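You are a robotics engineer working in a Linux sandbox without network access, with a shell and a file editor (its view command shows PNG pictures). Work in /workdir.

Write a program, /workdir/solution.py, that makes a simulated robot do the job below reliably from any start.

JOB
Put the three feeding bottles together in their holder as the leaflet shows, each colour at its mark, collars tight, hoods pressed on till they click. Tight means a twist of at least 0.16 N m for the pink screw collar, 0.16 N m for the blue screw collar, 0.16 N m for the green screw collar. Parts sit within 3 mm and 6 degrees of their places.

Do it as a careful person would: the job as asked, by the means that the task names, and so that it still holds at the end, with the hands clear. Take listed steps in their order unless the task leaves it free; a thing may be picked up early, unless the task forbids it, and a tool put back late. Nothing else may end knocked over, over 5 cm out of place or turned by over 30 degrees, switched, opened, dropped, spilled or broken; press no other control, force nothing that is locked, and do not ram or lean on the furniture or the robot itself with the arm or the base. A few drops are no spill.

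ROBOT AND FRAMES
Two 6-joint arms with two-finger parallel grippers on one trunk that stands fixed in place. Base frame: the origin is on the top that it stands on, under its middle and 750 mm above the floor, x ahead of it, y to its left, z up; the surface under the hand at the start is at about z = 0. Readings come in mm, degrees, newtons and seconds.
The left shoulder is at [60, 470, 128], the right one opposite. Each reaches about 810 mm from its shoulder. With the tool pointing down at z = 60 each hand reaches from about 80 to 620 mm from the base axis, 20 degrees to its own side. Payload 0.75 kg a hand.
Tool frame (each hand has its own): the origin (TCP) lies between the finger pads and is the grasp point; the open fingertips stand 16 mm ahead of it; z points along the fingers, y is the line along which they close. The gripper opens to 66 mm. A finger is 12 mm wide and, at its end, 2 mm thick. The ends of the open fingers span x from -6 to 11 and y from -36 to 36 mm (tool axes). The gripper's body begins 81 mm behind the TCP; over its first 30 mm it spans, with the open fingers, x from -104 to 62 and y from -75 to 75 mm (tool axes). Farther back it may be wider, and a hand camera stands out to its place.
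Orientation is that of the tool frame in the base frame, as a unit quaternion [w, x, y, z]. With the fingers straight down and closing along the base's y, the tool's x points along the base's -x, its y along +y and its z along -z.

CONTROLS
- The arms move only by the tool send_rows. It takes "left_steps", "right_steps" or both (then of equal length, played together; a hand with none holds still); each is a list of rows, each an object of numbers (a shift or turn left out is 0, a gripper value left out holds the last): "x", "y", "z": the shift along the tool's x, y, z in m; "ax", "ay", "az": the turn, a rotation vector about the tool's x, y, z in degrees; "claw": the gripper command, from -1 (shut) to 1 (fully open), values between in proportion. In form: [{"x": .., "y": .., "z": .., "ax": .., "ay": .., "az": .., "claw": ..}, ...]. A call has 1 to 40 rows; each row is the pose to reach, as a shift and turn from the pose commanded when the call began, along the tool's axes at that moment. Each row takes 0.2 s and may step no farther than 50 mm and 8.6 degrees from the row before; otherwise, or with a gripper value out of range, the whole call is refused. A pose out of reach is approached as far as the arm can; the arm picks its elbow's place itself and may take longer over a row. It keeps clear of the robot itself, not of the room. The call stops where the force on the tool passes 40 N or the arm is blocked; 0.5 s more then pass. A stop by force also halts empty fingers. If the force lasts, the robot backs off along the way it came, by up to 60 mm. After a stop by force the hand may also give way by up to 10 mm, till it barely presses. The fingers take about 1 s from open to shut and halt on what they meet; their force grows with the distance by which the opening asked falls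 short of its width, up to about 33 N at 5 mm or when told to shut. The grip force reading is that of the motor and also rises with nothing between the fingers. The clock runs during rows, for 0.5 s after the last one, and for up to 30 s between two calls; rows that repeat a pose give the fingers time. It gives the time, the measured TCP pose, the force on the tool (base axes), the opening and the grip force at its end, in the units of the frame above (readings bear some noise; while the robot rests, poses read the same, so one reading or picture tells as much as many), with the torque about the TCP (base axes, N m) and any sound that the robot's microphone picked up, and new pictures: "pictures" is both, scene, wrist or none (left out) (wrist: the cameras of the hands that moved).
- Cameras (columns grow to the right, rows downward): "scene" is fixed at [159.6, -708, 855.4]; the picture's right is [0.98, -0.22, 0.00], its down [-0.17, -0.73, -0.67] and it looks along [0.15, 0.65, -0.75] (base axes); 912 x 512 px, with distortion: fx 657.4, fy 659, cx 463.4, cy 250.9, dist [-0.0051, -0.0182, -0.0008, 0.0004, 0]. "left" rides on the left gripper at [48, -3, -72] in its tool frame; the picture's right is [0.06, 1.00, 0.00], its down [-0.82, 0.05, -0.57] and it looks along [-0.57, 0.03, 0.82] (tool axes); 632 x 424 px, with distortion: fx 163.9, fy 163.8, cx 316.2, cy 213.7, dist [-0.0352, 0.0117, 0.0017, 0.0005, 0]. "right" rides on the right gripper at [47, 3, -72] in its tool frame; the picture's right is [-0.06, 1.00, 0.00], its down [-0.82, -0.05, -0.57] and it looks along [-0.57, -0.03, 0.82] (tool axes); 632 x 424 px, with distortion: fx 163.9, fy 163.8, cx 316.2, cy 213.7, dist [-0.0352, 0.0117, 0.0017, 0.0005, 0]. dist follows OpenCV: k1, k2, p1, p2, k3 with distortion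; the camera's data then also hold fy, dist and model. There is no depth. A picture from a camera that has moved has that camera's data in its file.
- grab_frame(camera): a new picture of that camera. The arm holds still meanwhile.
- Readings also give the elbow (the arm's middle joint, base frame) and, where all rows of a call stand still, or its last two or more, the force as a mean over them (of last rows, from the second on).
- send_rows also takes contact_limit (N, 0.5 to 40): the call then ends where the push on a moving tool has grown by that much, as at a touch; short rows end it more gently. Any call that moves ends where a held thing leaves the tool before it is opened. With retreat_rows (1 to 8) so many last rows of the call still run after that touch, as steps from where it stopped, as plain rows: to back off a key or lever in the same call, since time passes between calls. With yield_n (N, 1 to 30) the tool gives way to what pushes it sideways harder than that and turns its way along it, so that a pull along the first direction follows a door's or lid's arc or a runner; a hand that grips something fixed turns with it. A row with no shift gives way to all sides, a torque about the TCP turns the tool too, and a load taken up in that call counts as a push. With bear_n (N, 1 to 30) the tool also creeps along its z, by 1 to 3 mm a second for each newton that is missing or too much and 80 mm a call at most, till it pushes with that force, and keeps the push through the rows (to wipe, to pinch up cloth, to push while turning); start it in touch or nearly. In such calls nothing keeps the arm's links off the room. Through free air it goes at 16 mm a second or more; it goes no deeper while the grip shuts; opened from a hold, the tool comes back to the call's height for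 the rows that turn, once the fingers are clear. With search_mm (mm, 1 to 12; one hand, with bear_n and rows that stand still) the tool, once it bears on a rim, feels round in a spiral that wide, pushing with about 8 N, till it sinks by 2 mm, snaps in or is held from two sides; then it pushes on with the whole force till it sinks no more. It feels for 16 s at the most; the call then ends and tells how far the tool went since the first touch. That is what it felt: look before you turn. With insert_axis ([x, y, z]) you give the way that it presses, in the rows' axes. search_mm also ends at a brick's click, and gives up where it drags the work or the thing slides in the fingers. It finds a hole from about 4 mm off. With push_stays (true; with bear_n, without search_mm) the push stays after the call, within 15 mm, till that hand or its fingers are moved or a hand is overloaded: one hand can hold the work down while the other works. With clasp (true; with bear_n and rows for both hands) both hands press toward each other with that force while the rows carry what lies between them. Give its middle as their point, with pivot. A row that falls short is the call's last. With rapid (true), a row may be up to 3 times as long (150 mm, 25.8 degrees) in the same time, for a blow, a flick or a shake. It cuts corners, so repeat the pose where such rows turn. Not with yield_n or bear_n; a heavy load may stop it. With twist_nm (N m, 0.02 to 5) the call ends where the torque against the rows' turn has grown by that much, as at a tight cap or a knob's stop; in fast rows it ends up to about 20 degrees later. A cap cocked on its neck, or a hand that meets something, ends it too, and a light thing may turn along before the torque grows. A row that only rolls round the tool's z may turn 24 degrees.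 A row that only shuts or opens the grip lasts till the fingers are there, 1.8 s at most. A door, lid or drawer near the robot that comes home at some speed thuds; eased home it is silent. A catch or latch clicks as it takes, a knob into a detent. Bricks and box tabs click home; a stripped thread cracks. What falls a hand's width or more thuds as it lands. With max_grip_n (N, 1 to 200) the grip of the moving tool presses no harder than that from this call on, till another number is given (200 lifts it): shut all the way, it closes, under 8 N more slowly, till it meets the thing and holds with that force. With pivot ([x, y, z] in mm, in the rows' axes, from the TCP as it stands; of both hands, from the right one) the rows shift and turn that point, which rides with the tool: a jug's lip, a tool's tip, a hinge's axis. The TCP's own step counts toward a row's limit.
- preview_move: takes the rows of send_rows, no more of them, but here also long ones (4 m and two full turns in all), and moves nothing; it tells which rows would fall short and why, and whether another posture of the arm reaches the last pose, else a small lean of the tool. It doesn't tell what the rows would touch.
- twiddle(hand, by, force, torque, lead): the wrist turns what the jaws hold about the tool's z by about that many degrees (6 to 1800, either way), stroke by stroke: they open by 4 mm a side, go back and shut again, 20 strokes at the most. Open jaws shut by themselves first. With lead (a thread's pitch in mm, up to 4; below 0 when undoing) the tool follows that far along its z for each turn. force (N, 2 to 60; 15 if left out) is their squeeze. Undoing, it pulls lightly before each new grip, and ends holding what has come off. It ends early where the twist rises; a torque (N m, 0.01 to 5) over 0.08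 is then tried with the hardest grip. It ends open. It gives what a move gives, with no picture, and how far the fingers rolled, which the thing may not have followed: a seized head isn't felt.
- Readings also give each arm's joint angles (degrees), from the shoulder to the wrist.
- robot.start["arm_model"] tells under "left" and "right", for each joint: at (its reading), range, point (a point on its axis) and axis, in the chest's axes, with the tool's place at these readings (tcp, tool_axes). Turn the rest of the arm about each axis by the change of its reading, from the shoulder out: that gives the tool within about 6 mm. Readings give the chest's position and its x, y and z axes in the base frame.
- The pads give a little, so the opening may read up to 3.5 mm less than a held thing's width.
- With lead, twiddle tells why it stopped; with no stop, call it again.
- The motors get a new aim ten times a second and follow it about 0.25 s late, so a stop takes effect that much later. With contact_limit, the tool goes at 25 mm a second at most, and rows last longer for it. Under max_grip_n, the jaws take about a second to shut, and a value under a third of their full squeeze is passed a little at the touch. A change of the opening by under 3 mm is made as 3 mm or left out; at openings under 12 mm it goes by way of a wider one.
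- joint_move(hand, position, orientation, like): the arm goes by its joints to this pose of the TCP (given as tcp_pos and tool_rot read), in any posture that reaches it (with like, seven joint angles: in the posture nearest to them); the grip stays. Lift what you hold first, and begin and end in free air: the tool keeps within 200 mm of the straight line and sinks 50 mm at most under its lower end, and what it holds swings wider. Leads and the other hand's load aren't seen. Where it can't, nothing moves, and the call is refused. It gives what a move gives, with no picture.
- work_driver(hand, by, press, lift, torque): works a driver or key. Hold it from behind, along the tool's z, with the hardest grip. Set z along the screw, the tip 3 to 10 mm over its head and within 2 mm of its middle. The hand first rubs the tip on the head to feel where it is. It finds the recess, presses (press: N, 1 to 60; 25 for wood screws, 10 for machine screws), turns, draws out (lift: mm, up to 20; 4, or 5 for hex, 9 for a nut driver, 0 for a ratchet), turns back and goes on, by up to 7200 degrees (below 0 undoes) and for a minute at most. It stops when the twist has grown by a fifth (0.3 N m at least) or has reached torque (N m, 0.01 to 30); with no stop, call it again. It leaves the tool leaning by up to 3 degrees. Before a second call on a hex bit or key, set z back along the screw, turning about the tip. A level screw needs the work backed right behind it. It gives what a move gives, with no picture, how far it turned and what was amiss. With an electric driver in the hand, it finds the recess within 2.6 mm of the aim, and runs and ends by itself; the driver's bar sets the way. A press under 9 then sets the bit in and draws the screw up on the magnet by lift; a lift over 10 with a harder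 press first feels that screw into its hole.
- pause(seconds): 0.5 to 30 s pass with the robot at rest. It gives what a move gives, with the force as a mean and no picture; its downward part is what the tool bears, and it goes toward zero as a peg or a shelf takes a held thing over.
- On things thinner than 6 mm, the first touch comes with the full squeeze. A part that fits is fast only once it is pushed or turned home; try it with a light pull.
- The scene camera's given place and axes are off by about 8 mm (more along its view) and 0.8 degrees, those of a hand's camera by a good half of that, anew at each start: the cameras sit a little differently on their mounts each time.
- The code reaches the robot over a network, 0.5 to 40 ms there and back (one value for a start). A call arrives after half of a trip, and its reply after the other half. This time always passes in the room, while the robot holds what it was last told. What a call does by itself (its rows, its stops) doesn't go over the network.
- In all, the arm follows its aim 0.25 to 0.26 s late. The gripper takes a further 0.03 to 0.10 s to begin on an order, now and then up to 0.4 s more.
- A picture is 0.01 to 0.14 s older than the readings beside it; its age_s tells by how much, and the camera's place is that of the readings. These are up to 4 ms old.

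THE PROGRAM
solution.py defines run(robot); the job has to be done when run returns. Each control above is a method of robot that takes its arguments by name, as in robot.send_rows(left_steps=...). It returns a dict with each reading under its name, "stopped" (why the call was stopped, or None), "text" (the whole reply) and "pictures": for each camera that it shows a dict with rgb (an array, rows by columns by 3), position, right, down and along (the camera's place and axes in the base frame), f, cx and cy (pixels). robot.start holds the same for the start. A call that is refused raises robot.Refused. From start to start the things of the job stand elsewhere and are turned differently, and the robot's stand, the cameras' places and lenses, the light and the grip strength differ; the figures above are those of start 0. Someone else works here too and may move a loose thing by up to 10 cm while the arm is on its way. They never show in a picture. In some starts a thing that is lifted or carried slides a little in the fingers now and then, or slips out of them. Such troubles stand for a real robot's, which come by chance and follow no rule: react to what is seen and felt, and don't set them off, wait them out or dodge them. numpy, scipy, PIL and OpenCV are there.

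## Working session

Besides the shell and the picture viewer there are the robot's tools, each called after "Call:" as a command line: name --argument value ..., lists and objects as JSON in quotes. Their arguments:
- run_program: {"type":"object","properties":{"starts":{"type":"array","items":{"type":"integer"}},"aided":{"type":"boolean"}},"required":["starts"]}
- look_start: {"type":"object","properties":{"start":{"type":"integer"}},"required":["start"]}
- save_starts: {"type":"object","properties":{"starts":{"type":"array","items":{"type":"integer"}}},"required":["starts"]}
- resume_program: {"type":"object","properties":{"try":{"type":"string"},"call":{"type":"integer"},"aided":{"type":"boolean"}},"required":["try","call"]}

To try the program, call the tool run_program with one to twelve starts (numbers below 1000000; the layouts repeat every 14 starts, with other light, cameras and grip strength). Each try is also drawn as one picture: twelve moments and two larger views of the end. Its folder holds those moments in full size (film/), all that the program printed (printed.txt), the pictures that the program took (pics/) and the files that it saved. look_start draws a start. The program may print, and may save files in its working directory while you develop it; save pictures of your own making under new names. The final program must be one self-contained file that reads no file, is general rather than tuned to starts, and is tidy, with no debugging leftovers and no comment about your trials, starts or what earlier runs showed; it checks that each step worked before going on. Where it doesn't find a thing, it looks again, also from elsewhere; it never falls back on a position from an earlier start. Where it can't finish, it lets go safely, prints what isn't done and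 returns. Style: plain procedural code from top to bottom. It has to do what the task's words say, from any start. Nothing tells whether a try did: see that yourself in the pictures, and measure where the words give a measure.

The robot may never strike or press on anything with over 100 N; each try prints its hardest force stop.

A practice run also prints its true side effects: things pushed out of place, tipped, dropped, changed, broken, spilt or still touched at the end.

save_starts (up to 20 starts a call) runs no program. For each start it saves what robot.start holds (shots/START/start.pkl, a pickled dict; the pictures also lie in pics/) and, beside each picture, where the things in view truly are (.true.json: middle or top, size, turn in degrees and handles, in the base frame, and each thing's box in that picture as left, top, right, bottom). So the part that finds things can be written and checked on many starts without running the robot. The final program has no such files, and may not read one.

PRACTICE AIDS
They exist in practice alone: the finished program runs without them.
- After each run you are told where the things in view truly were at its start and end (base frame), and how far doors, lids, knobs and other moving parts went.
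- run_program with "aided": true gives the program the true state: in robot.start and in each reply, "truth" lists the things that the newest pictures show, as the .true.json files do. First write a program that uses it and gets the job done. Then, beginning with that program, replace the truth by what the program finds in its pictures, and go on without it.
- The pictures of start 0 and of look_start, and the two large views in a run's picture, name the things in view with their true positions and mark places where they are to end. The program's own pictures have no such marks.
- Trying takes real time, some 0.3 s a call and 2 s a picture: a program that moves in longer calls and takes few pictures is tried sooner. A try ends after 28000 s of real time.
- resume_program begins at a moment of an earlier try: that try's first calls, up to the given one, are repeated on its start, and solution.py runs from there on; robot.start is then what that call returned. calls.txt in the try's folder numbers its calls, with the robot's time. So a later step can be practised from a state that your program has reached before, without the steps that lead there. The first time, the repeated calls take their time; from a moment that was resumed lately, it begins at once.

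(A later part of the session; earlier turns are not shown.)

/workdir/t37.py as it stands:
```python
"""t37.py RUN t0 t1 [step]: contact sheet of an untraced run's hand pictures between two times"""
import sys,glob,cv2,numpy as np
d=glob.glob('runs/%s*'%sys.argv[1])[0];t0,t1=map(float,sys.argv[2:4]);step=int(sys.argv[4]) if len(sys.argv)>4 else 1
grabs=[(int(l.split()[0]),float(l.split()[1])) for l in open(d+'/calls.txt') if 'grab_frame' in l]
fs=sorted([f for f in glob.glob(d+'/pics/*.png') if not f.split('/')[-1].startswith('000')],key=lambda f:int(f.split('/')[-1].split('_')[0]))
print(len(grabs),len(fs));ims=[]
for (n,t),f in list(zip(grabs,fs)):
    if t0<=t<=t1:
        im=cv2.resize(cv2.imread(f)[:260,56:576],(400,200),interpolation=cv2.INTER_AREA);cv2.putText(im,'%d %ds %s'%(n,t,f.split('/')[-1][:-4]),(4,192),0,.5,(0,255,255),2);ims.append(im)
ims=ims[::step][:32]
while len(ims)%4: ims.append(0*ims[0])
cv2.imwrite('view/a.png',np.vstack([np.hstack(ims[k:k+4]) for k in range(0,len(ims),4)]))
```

```bash
cd /workdir && ls -la runs/039_start50* runs/039_start511 | head -60; for r in runs/039*; do echo == $r; head -c 1500 $r/printed.txt; tail -n 3 $r/calls.txt; done
```

```text
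runs/039_start501:
total 23756
drwxr-xr-x   4 agent agent    4096 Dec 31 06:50 .
drwxr-xr-x 134 agent agent    4096 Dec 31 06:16 ..
-rw-r--r--   1 agent agent   19854 Jan  1  1970 calls.txt
drwxr-xr-x   2 agent agent    4096 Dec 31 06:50 film
-rw-r--r--   1 agent agent 1769194 Jan  1  1970 film.png
-rw-r--r--   1 agent agent 3981986 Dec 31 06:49 log.pkl
drwxr-xr-x   2 agent agent   20480 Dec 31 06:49 pics
-rw-r--r--   1 agent agent     111 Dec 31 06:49 printed.txt
-rw-r--r--   1 agent agent      37 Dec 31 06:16 solution.py
-rw-r--r--   1 agent agent    1826 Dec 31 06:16 state_0.pkl
-rw-r--r--   1 agent agent  232667 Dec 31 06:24 state_134.pkl
-rw-r--r--   1 agent agent  232288 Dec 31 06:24 state_145.pkl
-rw-r--r--   1 agent agent  233127 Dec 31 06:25 state_151.pkl
-rw-r--r--   1 agent agent  233564 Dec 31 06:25 state_160.pkl
-rw-r--r--   1 agent agent  232994 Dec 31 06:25 state_171.pkl
-rw-r--r--   1 agent agent  233110 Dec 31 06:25 state_174.pkl
-rw-r--r--   1 agent agent  233547 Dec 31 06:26 state_183.pkl
-rw-r--r--   1 agent agent  232965 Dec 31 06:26 state_195.pkl
-rw-r--r--   1 agent agent  233076 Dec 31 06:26 state_198.pkl
-rw-r--r--   1 agent agent  233513 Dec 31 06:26 state_207.pkl
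-rw-r--r--   1 agent agent  232931 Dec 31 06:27 state_220.pkl
-rw-r--r--   1 agent agent  233042 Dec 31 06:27 state_223.pkl
-rw-r--r--   1 agent agent  233371 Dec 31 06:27 state_233.pkl
-rw-r--r--   1 agent agent  232789 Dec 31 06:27 state_246.pkl
-rw-r--r--   1 agent agent  232900 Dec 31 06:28 state_250.pkl
-rw-r--r--   1 agent agent  233283 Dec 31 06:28 state_259.pkl
-rw-r--r--   1 agent agent  233476 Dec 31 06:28 state_270.pkl
-rw-r--r--   1 agent agent  233667 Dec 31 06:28 state_283.pkl
-rw-r--r--   1 agent agent  233085 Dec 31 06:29 state_297.pkl
-rw-r--r--   1 agent agent  233196 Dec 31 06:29 state_301.pkl
-rw-r--r--   1 agent agent  234418 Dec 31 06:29 state_313.pkl
-rw-r--r--   1 agent agent  234966 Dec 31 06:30 state_325.pkl
-rw-r--r--   1 agent agent  234384 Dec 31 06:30 state_336.pkl
-rw-r--r--   1 agent agent  234495 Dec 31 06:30 state_340.pkl
-rw-r--r--   1 agent agent  234824 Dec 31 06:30 state_349.pkl
-rw-r--r--   1 agent agent  234234 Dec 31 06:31 state_358.pkl
-rw-r--r--   1 agent agent  234345 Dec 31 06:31 state_361.pkl
-rw-r--r--   1 agent agent  234674 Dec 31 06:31 state_375.pkl
-rw-r--r--   1 agent agent  234084 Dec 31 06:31 state_387.pkl
-rw-r--r--   1 agent agent  229757 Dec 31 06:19 state_39.pkl
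-rw-r--r--   1 agent agent  234195 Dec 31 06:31 state_390.pkl
-rw-r--r--   1 agent agent  234524 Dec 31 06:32 state_402.pkl
-rw-r--r--   1 agent agent  234609 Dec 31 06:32 state_415.pkl
-rw-r--r--   1 agent agent  234692 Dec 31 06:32 state_431.pkl
-rw-r--r--   1 agent agent  234102 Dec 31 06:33 state_440.pkl
-rw-r--r--   1 agent agent  234213 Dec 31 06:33 state_443.pkl
-rw-r--r--   1 agent agent  234542 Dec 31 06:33 state_453.pkl
-rw-r--r--   1 agent agent  233952 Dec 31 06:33 state_462.pkl
-rw-r--r--   1 agent agent  234063 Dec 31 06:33 state_465.pkl
-rw-r--r--   1 agent agent  234111 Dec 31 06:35 state_492.pkl
-rw-r--r--   1 agent agent  234222 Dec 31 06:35 state_496.pkl
-rw-r--r--   1 agent agent  234551 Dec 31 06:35 state_507.pkl
-rw-r--r--   1 agent agent  234636 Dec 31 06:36 state_523.pkl
-rw-r--r--   1 agent agent  234719 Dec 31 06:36 state_538.pkl
-rw-r--r--   1 agent agent  234129 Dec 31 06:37 state_552.pkl
-rw-r--r--   1 agent agent  234240 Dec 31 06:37 state_555.pkl
-rw-r--r--   1 agent agent  234282 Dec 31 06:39 state_581.pkl
-rw-r--r--   1 agent agent  234393 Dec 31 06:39 state_585.pkl
== runs/039_start501
not to be found: tube
the bottle has slipped out of the left hand
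sim 1576 real 2025 cpu 140 calls 885 mem 198
882 1572.3 s grab_frame
883 1574.4 s send_rows
884 1575.5 s send_rows
== runs/039_start508
the bottle has slipped out of the left hand
the blue hood is not where it was
sim 1242 real 1652 cpu 114 calls 758 mem 197
755 1239.2 s grab_frame
756 1241.4 s send_rows
757 1242.5 s send_rows
== runs/039_start511
the green collar does not sit in its place
sim 1319 real 1787 cpu 117 calls 818 mem 196
815 1315.7 s grab_frame
816 1317.9 s send_rows
817 1319.1 s send_rows
```

```bash
cd /workdir && python3 t37.py 038_start508 380 480 1 && cp view/a.png view/b.png && python3 t37.py 038_start508 640 1000 2
```

```text
245 245
245 245
```

View /workdir/view/b.png

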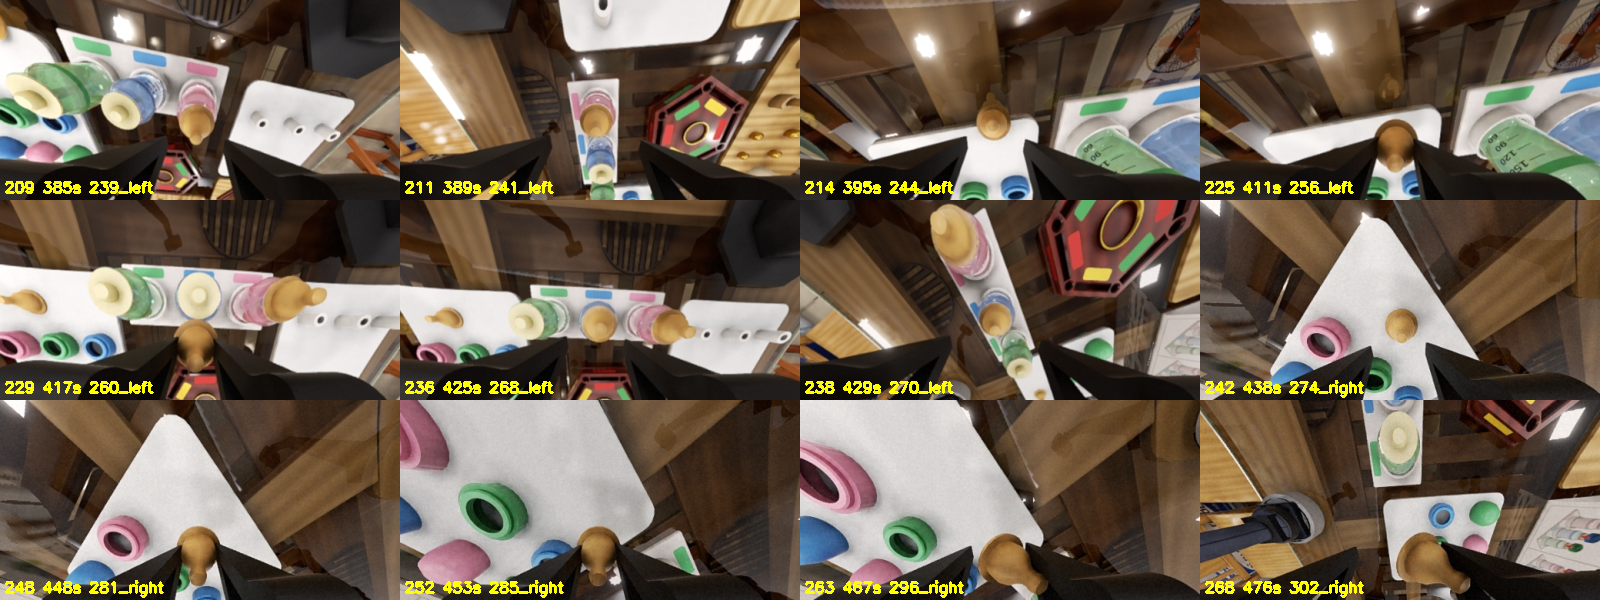

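View /workdir/view/a.png

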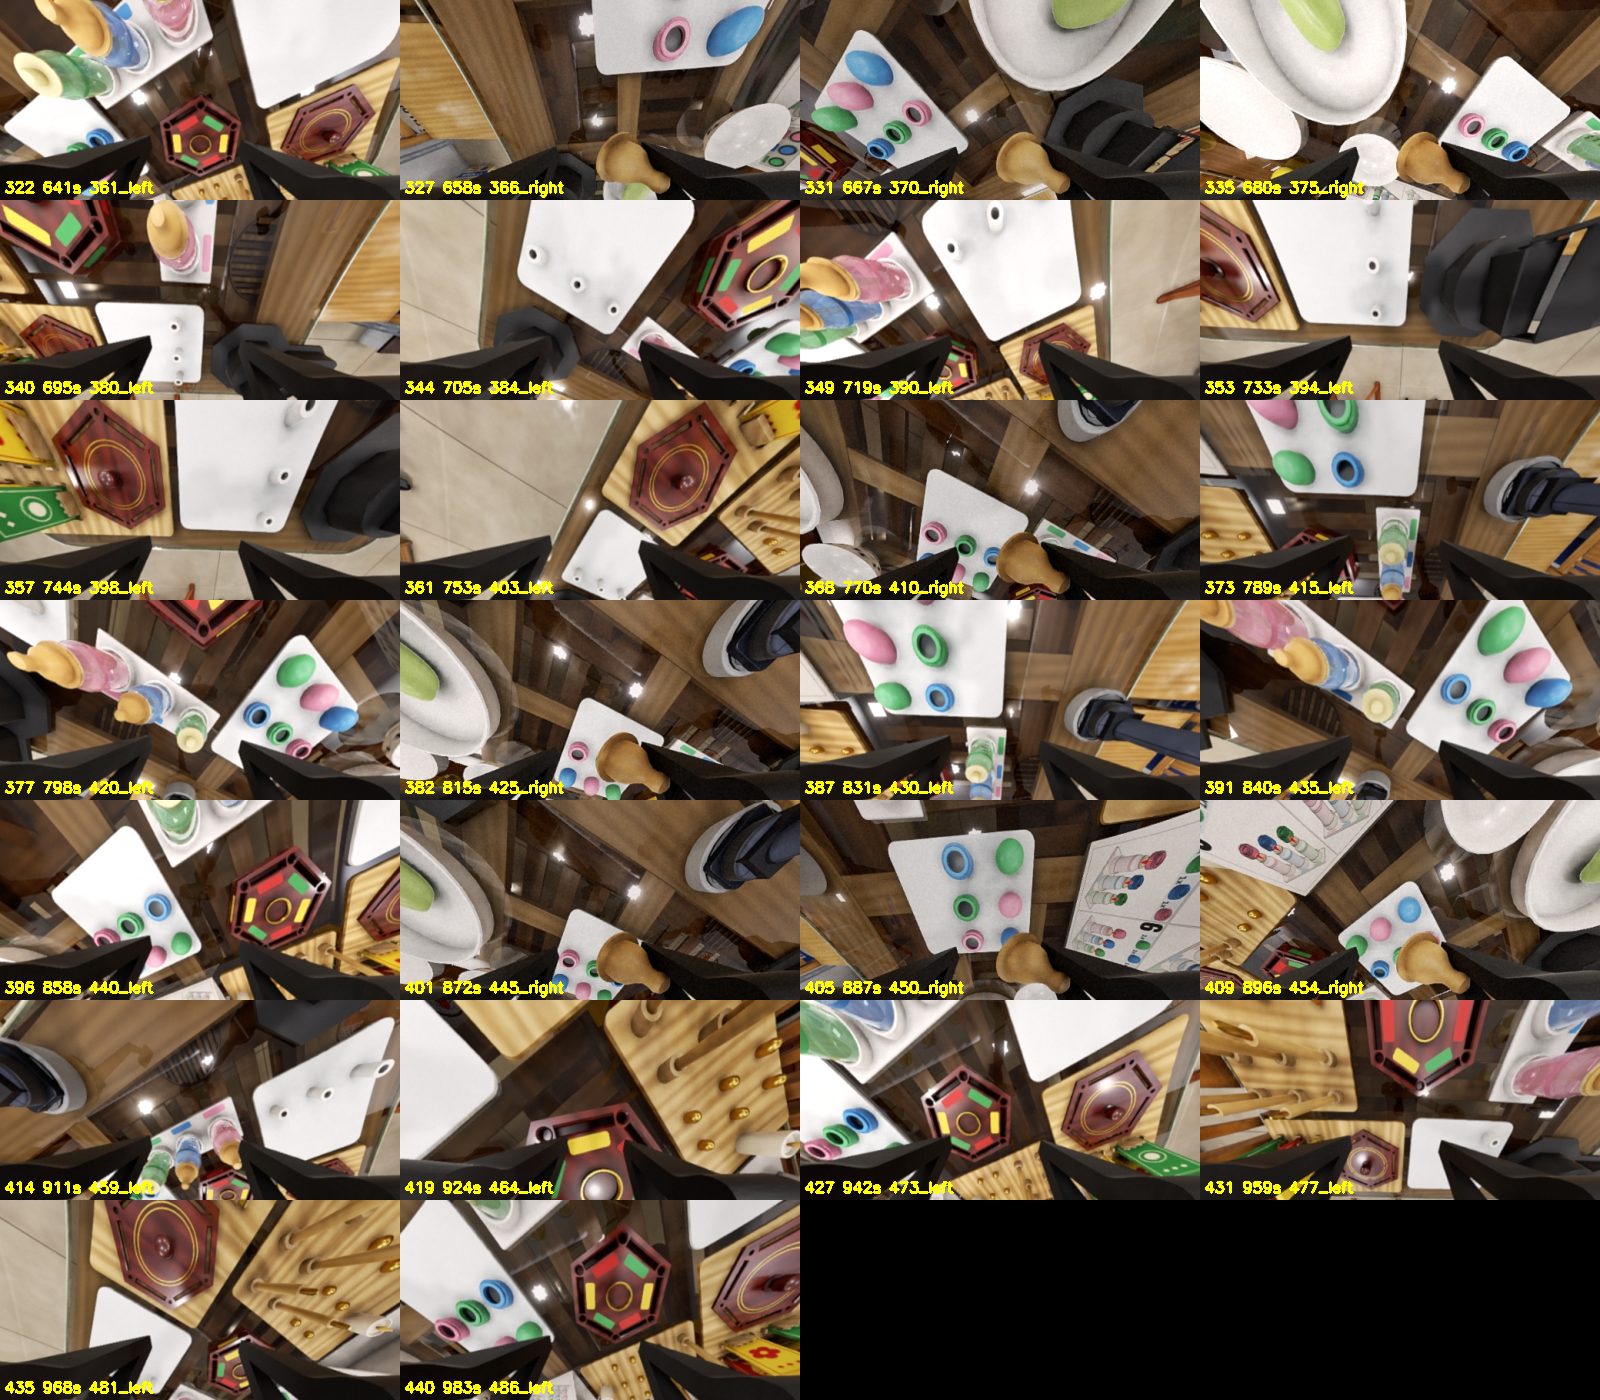

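```bash
cd /workdir && python3 t37.py 038_start508 983 1130 1; sed -n 245,268p runs/038_start508/calls.txt | cut -c1-200; cat src/e_plan.py
```

```text
245 245
245 444.0 s send_rows
246 446.3 s send_rows
247 448.2 s send_rows
248 448.3 s grab_frame
249 450.5 s send_rows
250 452.3 s send_rows
251 453.4 s send_rows
252 453.5 s grab_frame
253 454.7 s send_rows
254 456.0 s send_rows
255 458.2 s send_rows
256 459.3 s send_rows
257 460.4 s send_rows
258 461.6 s send_rows
259 462.7 s send_rows
260 464.5 s send_rows
261 465.4 s send_rows
262 467.4 s send_rows
263 467.4 s grab_frame
264 469.3 s send_rows
265 470.2 s send_rows
266 471.8 s send_rows
267 476.7 s send_rows
268 476.8 s grab_frame


# ---------------------------------------------------------------- room for the hand

# Each solid as upright cylinders: radius, bottom, top.
SOLIDS = {'bottle': [(25.7, 0, 95), (20, 95, 112)], 'tube': [(5, 0, 48), (12, 48, 54), (19.5, 54, 62), (8, 62, 74)],
          'teat': [(19.4, 0, 2), (14.5, 2, 18), (6, 18, 39)], 'collar': [(24.9, 0, 25)], 'hood': [(23.7, 0, 42.5)],
          'post': [(10.5, 0, POST_TOP)], 'pocket': [(POCKET_OUTER, 0, POCKET_TOP), (55, 0, MARK_HEIGHT)],
          'base': [(106, 0, 24), (92, 0, 200)], 'trunk': [(65, 0, 900)]}
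# The finger rail, the camera and the bracket behind it, by two corners in the tool's frame.
HAND_BOXES = [((-22, -75, -97), (22, 75, -73)), ((40, -10, -88), (58, 10, -68)), ((-104, -28, -135), (-55, 28, -92))]
ARM_RADIUS = 40.0
# The spot between the pads that takes a part, in the tool's frame.
PAD = np.array([2.3, 0.0, 12.0])
# For each kind: the height on it that the fingertips stay above, its width there, and the squeeze (N).
GRIPS = {'bottle': (100.0, 39.8, 20), 'tube': (64.0, 16.0, 15), 'teat': (5.5, 28.8, 4), 'collar': (4.5, 49.8, 20), 'hood': (6.0, 47.2, 12)}
# The same for the long parts when they lie, with the heights for the pads' middle.
SIDE_GRIPS = {'bottle': ((55.0,), 51.2, 20), 'tube': ((32.0, 20.0), 9.8, 15)}
# A collar or hood that is upside down is taken at this height, laid on the edge of its rim at this tilt, and tipped over it.
RIM_GRIP, ON_EDGE = 4.5, 76
# The tilts at which a part may be laid down, each with the cost of the handling that it still needs then.
LAYINGS = {'bottle': {0: 0, 90: 7, 180: 14}, 'tube': {75: 0, 45: 5}, 'teat': {0: 0, 20: 1, 110: 8},
           'collar': {0: 0, ON_EDGE: 4, 180: 14}, 'hood': {0: 0, ON_EDGE: 4, 180: 14}}
# How far the hand can slant at the table, with its camera below and with its bracket below.
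SLANTS = (57.0, 47.0)
# How much wider than a part the fingers open, how high the hand waits, and how far a part may sink when it is let go (mm).
FINGER_ROOM, HOVER, SET_DOWN_ROOM = 13.0, 55.0, 4.0


@functools.lru_cache(None)
def hand_points(opening):
    """Points all over the hand, in the tool's frame."""
    points = []
    for z in (16, 11, 5, -2, -10, -20, -32, -45, -59, -73):
        half, thick = min(5.1 + 0.36 * (16 - z), 27), min(1 + 0.47 * (16 - z), 24)
        points += [(PAD[0] + x, side * (opening / 2 + y), z) for side in (-1, 1) for x in np.linspace(-half, half, 5) for y in (0, thick)]
    for low, high in HAND_BOXES:
        points += itertools.product(*(np.linspace(a, b, int((b - a) / 18) + 2) for a, b in zip(low, high)))
    return np.array(points)


def part_points(part):
    """Points round the rims of a part."""
    ring = np.array([turn([0, 0, angle])[0] for angle in range(0, 360, 30)])
    rims = [ring * radius + height * UP for radius, bottom, top in SOLIDS[part['kind']] for height in np.linspace(bottom, top, 3)]
    return part['place'] + np.vstack(rims) @ part['rot'].T


def upright(kind, place):
    return {'kind': kind, 'colour': None, 'place': np.asarray(place, float), 'rot': np.eye(3)}


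def pocket_of(colour):
    return scene['holder']['place'] + scene['holder']['rot'] @ POCKETS[colour]


def fixtures():
    posts = [upright('post', np.mean(hole, axis=0) * [1, 1, 0]) for hole in scene['holes'] if len(hole) > 1]
    return posts + [upright('pocket', pocket_of(colour)) for colour in COLOURS]


def obstacles(besides=None):
    """All that is known to stand on the table."""
    return without(fitted_parts() + scene['loose'], besides) + fixtures()


def robot_solids():
    return [upright('base', arm['shoulder'] * [1, 1, 0]) for arm in arms.values()] + [upright('trunk', [-20, 0, 0])]


def gaps(points, things):
    """How far each point is from the nearest of the things; below 0 inside."""
    nearest = np.full(len(points), 999.0)
    for thing in things:
        local = (points - thing['place']) @ thing['rot']
        across = np.hypot(local[:, 0], local[:, 1])
        for radius, bottom, top in SOLIDS[thing['kind']]:
            out, over = across - radius, np.maximum(bottom - local[:, 2], local[:, 2] - top)
            nearest = np.minimum(nearest, np.where((out > 0) & (over > 0), np.hypot(out, over), np.maximum(out, over)))
    return nearest


def backed_off(pose, distance=HOVER):
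    return pose[0] - pose[1][:, 2] * distance, pose[1]


def raised(pose, height):
    return pose[0] + height * UP, pose[1]


def stretch_of(hand, places, ways):
    """The cost of how far the arm has to stretch, for TCP places and the fingers' directions."""
    wrists = places - ways * (LINKS[5, 2] + LINKS[6, 2])
    return np.maximum(np.linalg.norm(wrists - arms[hand]['shoulder'], axis=-1) - 535, 0) ** 2 / 600


def forearm_points(hand, pose):
    """Points along the middle of the forearm and the wrist."""
    joints = chain(hand, solve_joints(hand, *pose))[2]
    return np.vstack([np.linspace(joints[2], joints[4], 8), np.linspace(joints[4], backed_off(pose, 100 + ARM_RADIUS)[0], 3)])


def room_along(hand, poses):
    """The least gap that the arm and the part in its hand leave to the things on the table, over these poses."""
    held, things = arms[hand]['held'], obstacles()
    if any(joints_for(hand, *pose) is None for pose in poses):
        return -np.inf
    body = np.vstack([hand_points(held['width']), part_points(held)])
    forearm = np.vstack([forearm_points(hand, pose) for pose in poses])
    return min(gaps(np.vstack([place + body @ rot.T for place, rot in poses]), things).min(), gaps(forearm, things).min() - ARM_RADIUS)


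def hardship(hand, pose, opening, things, rise):
    """How awkward it is for the hand to come to a pose and leave it: stretched, twisted, cramped or over unknown ground."""
    way = [pose, backed_off(pose, 20), backed_off(pose), raised(pose, 20), raised(pose, rise)]
    q = joints_for(hand, *pose)
    if q is None or abs(q[5]) > 160 or joints_for(hand, *way[2]) is None or joints_for(hand, *way[4]) is None:
        return np.inf
    body, forearm = hand_points(opening) @ pose[1].T, forearm_points(hand, pose)
    points = np.vstack([body + place for place, _ in way] + [forearm])
    thickness = np.r_[np.zeros(len(points) - len(forearm)), np.full(len(forearm), ARM_RADIUS)]
    gap = (gaps(points, things) - thickness).min()
    ground = points[:, 2] - thickness - MAT * (into_mat(points) > -2)
    gap = min(gap, (ground + np.where(np.linalg.norm(points - pose[0], axis=1) < 35 + opening / 2, 10, -5)).min())
    if gap < 2.5 or ground.min() < 1.5:
        return np.inf
    low, high = scene['area']
    beyond = max(0, (body + pose[0] - np.r_[high, 999])[:, :2].max(), low[1] - (body + pose[0])[:, 1].min())
    twist = (q[3] / 70) ** 4 + (q[5] / 190) ** 4 + max(0, 30 - q[4]) ** 2 / 150 + abs(q[5] - read_joints(hand, reading)[5]) / 700
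    return max(0, 12 - gap) ** 2 / 12 + 6 / gap + (beyond / 20) ** 2 + twist + stretch_of(hand, pose[0], pose[1][:, 2])


def tried_in_vain(pose):
    """The cost of a pose for setting the fingers as they were where something has gone wrong."""
    return sum(6 * np.exp(-(length(pose[0] - place) / 25) ** 2 - (length(turn_vector(pose[1] @ (rot * flip).T)) / 35) ** 2)
               for place, rot in scene['mishaps'] for flip in ([1, 1, 1], [-1, -1, 1]))


def best_of(hand, options, things, rise=HOVER):
    """The cheapest of the options: each has a tool pose, an opening and a cost of its own. None if none will do."""
    best = None
    spot = options[0]['pose'][0]
    things = [thing for thing in things + robot_solids() if length((thing['place'] - spot)[:2]) < 330]
    for option in options:
        option['least'] = option['cost'] + stretch_of(hand, option['pose'][0], option['pose'][1][:, 2])
    for option in sorted(options, key=lambda option: option['least']):
        if option['least'] > (best['total'] - 0.2 if best else 60):
            break
        awkward = hardship(hand, option['pose'], option['opening'], things, rise) + tried_in_vain(option['pose'])
        if option['cost'] + awkward < (best['total'] if best else np.inf):
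            best = dict(option, hand=hand, hardship=awkward, total=option['cost'] + awkward)
    return best


def levelled(part):
    """The same part, turned about its axis so that its y is level."""
    axis = part['rot'][:, 2]
    return dict(part, rot=turn([0, 0, np.degrees(np.arctan2(axis[1], axis[0]))]) @ turn([0, tilt_of(part), 0]))


def tool_for(part, held, spin=0.0):
    """The tool pose at which a held part has the given pose, turned about its own axis by the spin."""
    return compose((part['place'], part['rot'] @ turn([0, 0, spin])), invert((held['place'], held['rot'])))


def slant_cost(rot):
    return (angle_between(rot[:, 2], -UP) / 30) ** 2 + (rot[2, 1] / 0.4) ** 2


def can_be_fitted(part):
    """Whether a part can go to its place from how it lies, without being stood up first."""
    return part['kind'] == 'tube' or tilt_of(part) < 45


def layings(held):
    """The costs and tilts at which a held part can be laid down, the cheapest first. Those that make no headway get dearer."""
    in_hand, side = angle_between(held['rot'][:, 2], -UP), np.copysign(1, held['rot'][0, 2])
    return sorted((((in_hand - tilt) / 30) ** 2 + onward * (1 + 0.5 * held['moves'] * (tilt > held['lay_at'] - 30)), tilt)
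                  for tilt, onward in LAYINGS[held['kind']].items() if -SLANTS[0] < side * (in_hand - tilt) < SLANTS[1])


def proper_holds(part, to_fit):
    """The ways to hold a part across its axis: each time the part as it lies in the hand, and the tool poses that take it so."""
    tilt, level = tilt_of(part), levelled(part)
    by_side = part['kind'] in SIDE_GRIPS and tilt > 45 and not to_fit
    where, width, squeeze = (SIDE_GRIPS if by_side else GRIPS)[part['kind']]
    for angle in range(-174, 181, 6):
        if tilt - 60 < abs(angle) < (min(62, tilt + 16) if to_fit else tilt + 32):
            rot = turn([0, angle, 0]) @ DOWN
            for height in where if by_side else [RIM_GRIP if tilt > 140 else where + 4 * abs(rot[2, 2]) + 5.5 * abs(rot[0, 2])]:
                held = dict(part, place=PAD - rot[:, 2] * height, rot=rot, width=width, squeeze=squeeze)
                yield held, [tool_for(level, held, spin) for spin in range(0, 360, 12)]


def rough_holds(part):
    """The same for closing on a part from above in any direction, which serves to get it out of a corner."""
    points = part_points(part) - middle_of(part)
    for heading, lean in itertools.product(range(0, 360, 15), (0, -15, 15, -30, 30)):
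        rot = turn([0, 0, heading]) @ turn([0, lean, 0]) @ DOWN
        low, high = (points @ rot[:, 1]).min(), (points @ rot[:, 1]).max()
        pose = middle_of(part) + rot @ ([0, (low + high) / 2, 0] - PAD), rot
        if high - low < FULL_OPENING - 8:
            yield dict(moved_by(invert(pose), part), width=high - low, squeeze=GRIPS[part['kind']][2]), [pose]


def plan_grasp(hand, part, to_fit):
    """The best way to take a part: so that it can be fitted, or else to lay it elsewhere. Off the mats, clutter may be near."""
    lying, options = tilt_of(part) > 45 and not to_fit, []
    wariness = 3 if lying and into_mat(middle_of(part)) < 0 else 1
    for holds, risk in ((proper_holds(part, to_fit), 0), (rough_holds(part) if lying and part['kind'] not in SIDE_GRIPS else [], 8)):
        for held, poses in holds:
            held.update(tries=2 * to_fit, lay_at=tilt_of(part))
            for onward, _ in [((angle_between(held['rot'][:, 2], -UP) / 28) ** 2, 0)] if to_fit else layings(held)[:1]:
                options += [{'pose': pose, 'held': held, 'opening': min(held['width'] + FINGER_ROOM, FULL_OPENING),
                             'cost': wariness * slant_cost(pose[1]) + onward + risk} for pose in poses]
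    return best_of(hand, options, obstacles(part)) if options else None


def plan_release(hand, target, rise):
    """The best tool pose for setting the held part down as the target stands."""
    held = arms[hand]['held']
    poses = [tool_for(target, held, spin) for spin in range(0, 360, 8)]
    opening = min(held['width'] + FINGER_ROOM, FULL_OPENING)
    beside = [thing for thing in obstacles() if length((thing['place'] - target['place'])[:2]) > 8]
    options = [{'pose': raised(pose, SET_DOWN_ROOM), 'opening': opening, 'cost': slant_cost(pose[1])} for pose in poses]
    best = best_of(hand, options, beside, rise)
    return best and dict(best, pose=raised(best['pose'], -SET_DOWN_ROOM))


def rim_of(part):
    """The lowest point of a tilted part's rim."""
    return part['place'] + levelled(part)['rot'][:, 0] * RADII[part['kind']]


def tipped(part, tilt=0):
    """A part that rests on the edge of its rim, tipped over that edge to the given tilt."""
    rot = turn(levelled(part)['rot'][:, 1] * (tilt - tilt_of(part)))
    return moved_by((rim_of(part) - rot @ rim_of(part), rot), part)


def plan_resting_place(hand, tilt):
    """The held part as it will be laid, at that tilt, on a free, flat spot from where the left hand can take it on; or None."""
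    held = arms[hand]['held']
    radius = RADII[held['kind']] if tilt < 45 else HEIGHTS[held['kind']] * (1 if tilt == ON_EDGE else 0.5) + 10
    low, high = scene['area']
    spots = np.array(list(itertools.product(np.arange(100, high[0] - 60, 8), np.arange(low[1] + 40, high[1] - 40, 8), [MAT + 3])))
    room, inside = gaps(spots, obstacles() + robot_solids()) - radius, into_mat(spots)
    costs = np.maximum(0, 45 - room) ** 2 / 200 + np.where(inside > 0, np.maximum(0, radius + 4 - inside) / 6, 2.5)
    costs += sum(stretch_of(each, spots + 20 * UP, -UP) for each in {hand, 'left'}) + np.linalg.norm(spots - tool_pose(hand)[0], axis=1) / 400
    costs += sum(6 * np.exp(-(np.linalg.norm((spots - place)[:, :2], axis=1) / 40) ** 2) for place, _ in scene['mishaps'])
    costs += np.maximum(0, 230 - np.linalg.norm((spots - arms['left']['shoulder'])[:, :2], axis=1)) / 20
    between_arms = (np.abs(spots[:, 1]) < 90) & (spots[:, 0] < 330)
    costs[(room < 12) | ~((inside > 0.8 * radius) | ((inside < -radius - 8) & between_arms))] = np.inf
    plans = []
    while costs.min() < 40 and (len(plans) < 3 or costs.min() < min(plan[0] for plan in plans) - 4):
        k = costs.argmin()
        for heading in range(0, 360, 45 if tilt % 180 else 360):
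            part = dict(held, place=np.zeros(3), rot=turn([0, 0, heading]) @ turn([0, tilt, 0]), moves=held['moves'] + 1)
            part['place'] = (spots[k] - middle_of(part)) * [1, 1, 0] + (MAT * (inside[k] > 0) - lowest_of(part)) * UP
            release, left = plan_release(hand, part, HOVER), tipped(part) if tilt == ON_EDGE else part
            onward = release and plan_grasp('left', left, can_be_fitted(left))
            if onward:
                plans.append((costs[k] + release['total'] + onward['total'], len(plans), part))
        costs[np.linalg.norm(spots - spots[k], axis=1) < 30] = np.inf
    return min(plans)[2] if plans else None


def within_reach(hand, pose):
    """The pose, lowered as far as it takes for the arm to reach it with ease."""
    for drop in range(0, 150, 5):
        if joints_for(hand, *raised(pose, 12 - drop)) is not None:
            return raised(pose, -drop)
    return pose


def travel(hand, place, rot, opening=None):
    """Go to a pose over the top of all that is on the way. Loose things get a wide berth, as they may have been moved."""
    start, held = tool_pose(hand), arms[hand]['held']
    body = np.vstack([hand_points(FULL_OPENING)] + ([part_points(held)] if held else []))
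    far = length((place - start[0])[:2]) > 60
    points = np.vstack([np.r_[spot[:2], 0] + body @ turned.T for spot, turned in [start] + swing_path(hand, start, (place, rot))])
    height = (135 if missing_sorts() else 70) - points[:, 2].min() if far else 0
    for thing in obstacles():
        rims = part_points(thing)
        berth = np.ptp(rims[:, :2], axis=0).max() / 2 + (100 if far and 'moves' in thing else 20)
        near = np.linalg.norm((points - rims.mean(0))[:, :2], axis=1) < berth
        if near.any():
            height = max(height, rims[:, 2].max() + (22 if far else 10) - points[near, 2].min())
    over_start, over_end = (raised(pose, max(0, height - pose[0][2])) for pose in (start, (place, rot)))
    over_start, over_end = (max(within_reach(hand, over), pose, key=lambda each: each[0][2])
                            for over, pose in ((over_start, start), (over_end, (place, rot))))
    if over_start[0][2] > start[0][2] + 4:
        move(hand, *over_start)
    across = swing_path(hand, tool_pose(hand), over_end)
    follow(hand, [within_reach(hand, raised(pose, max(0, height - pose[0][2]))) for pose in across[:-1]] + across[-1:], opening)
    if over_end[0][2] > place[2] + 1:
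        move(hand, place, rot, 30)
```

View /workdir/view/a.png

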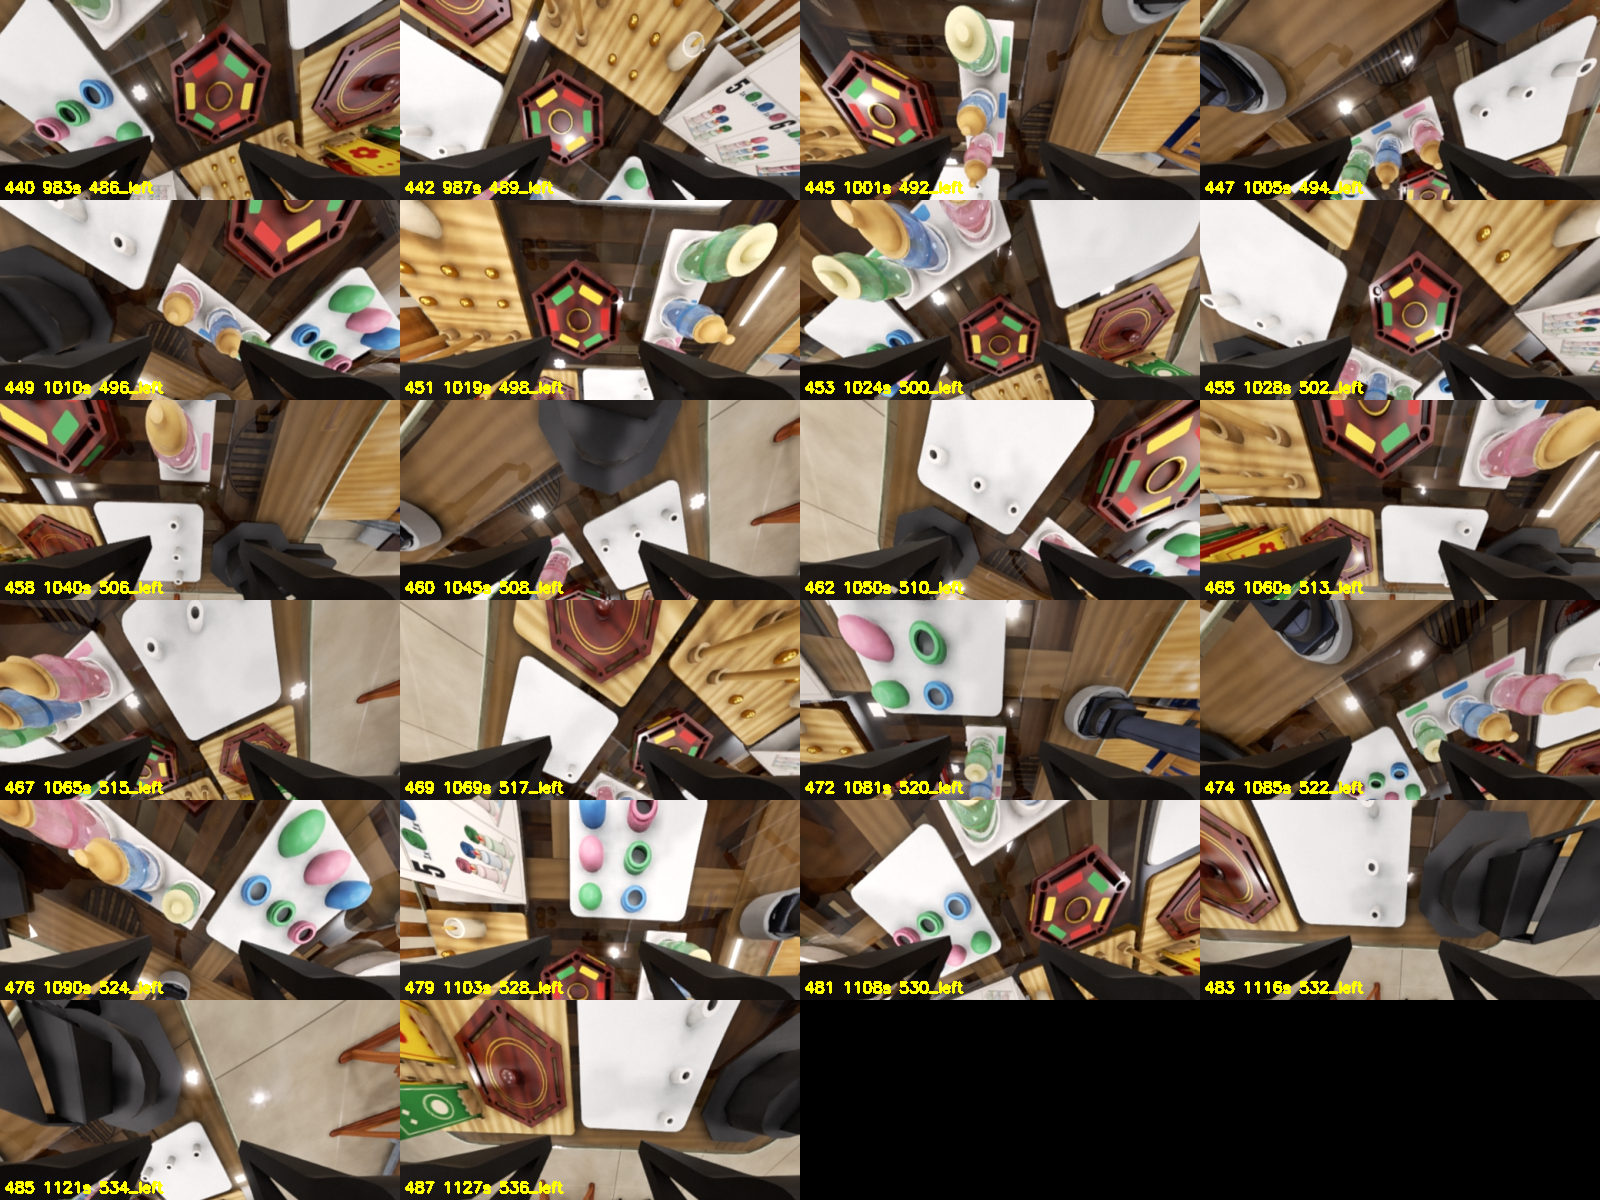

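```bash
cd /workdir && python3 - <<'E'
import cv2,numpy as np,glob
d='runs/038_start508/pics/'
fs=['281_right','285_right','296_right','302_right']
ims=[cv2.resize(cv2.imread(d+f+'.png')[110:290,226:426],None,fx=4,fy=4,interpolation=cv2.INTER_CUBIC) for f in fs]
ims=[(255*(im/255.)**0.6).astype(np.uint8) for im in ims]
cv2.imwrite('view/b.png',np.vstack([np.hstack(ims[:2]),np.hstack(ims[2:])]))
E
python3 t37.py 038_start508 1130 1330 1
```

```text
245 245
```

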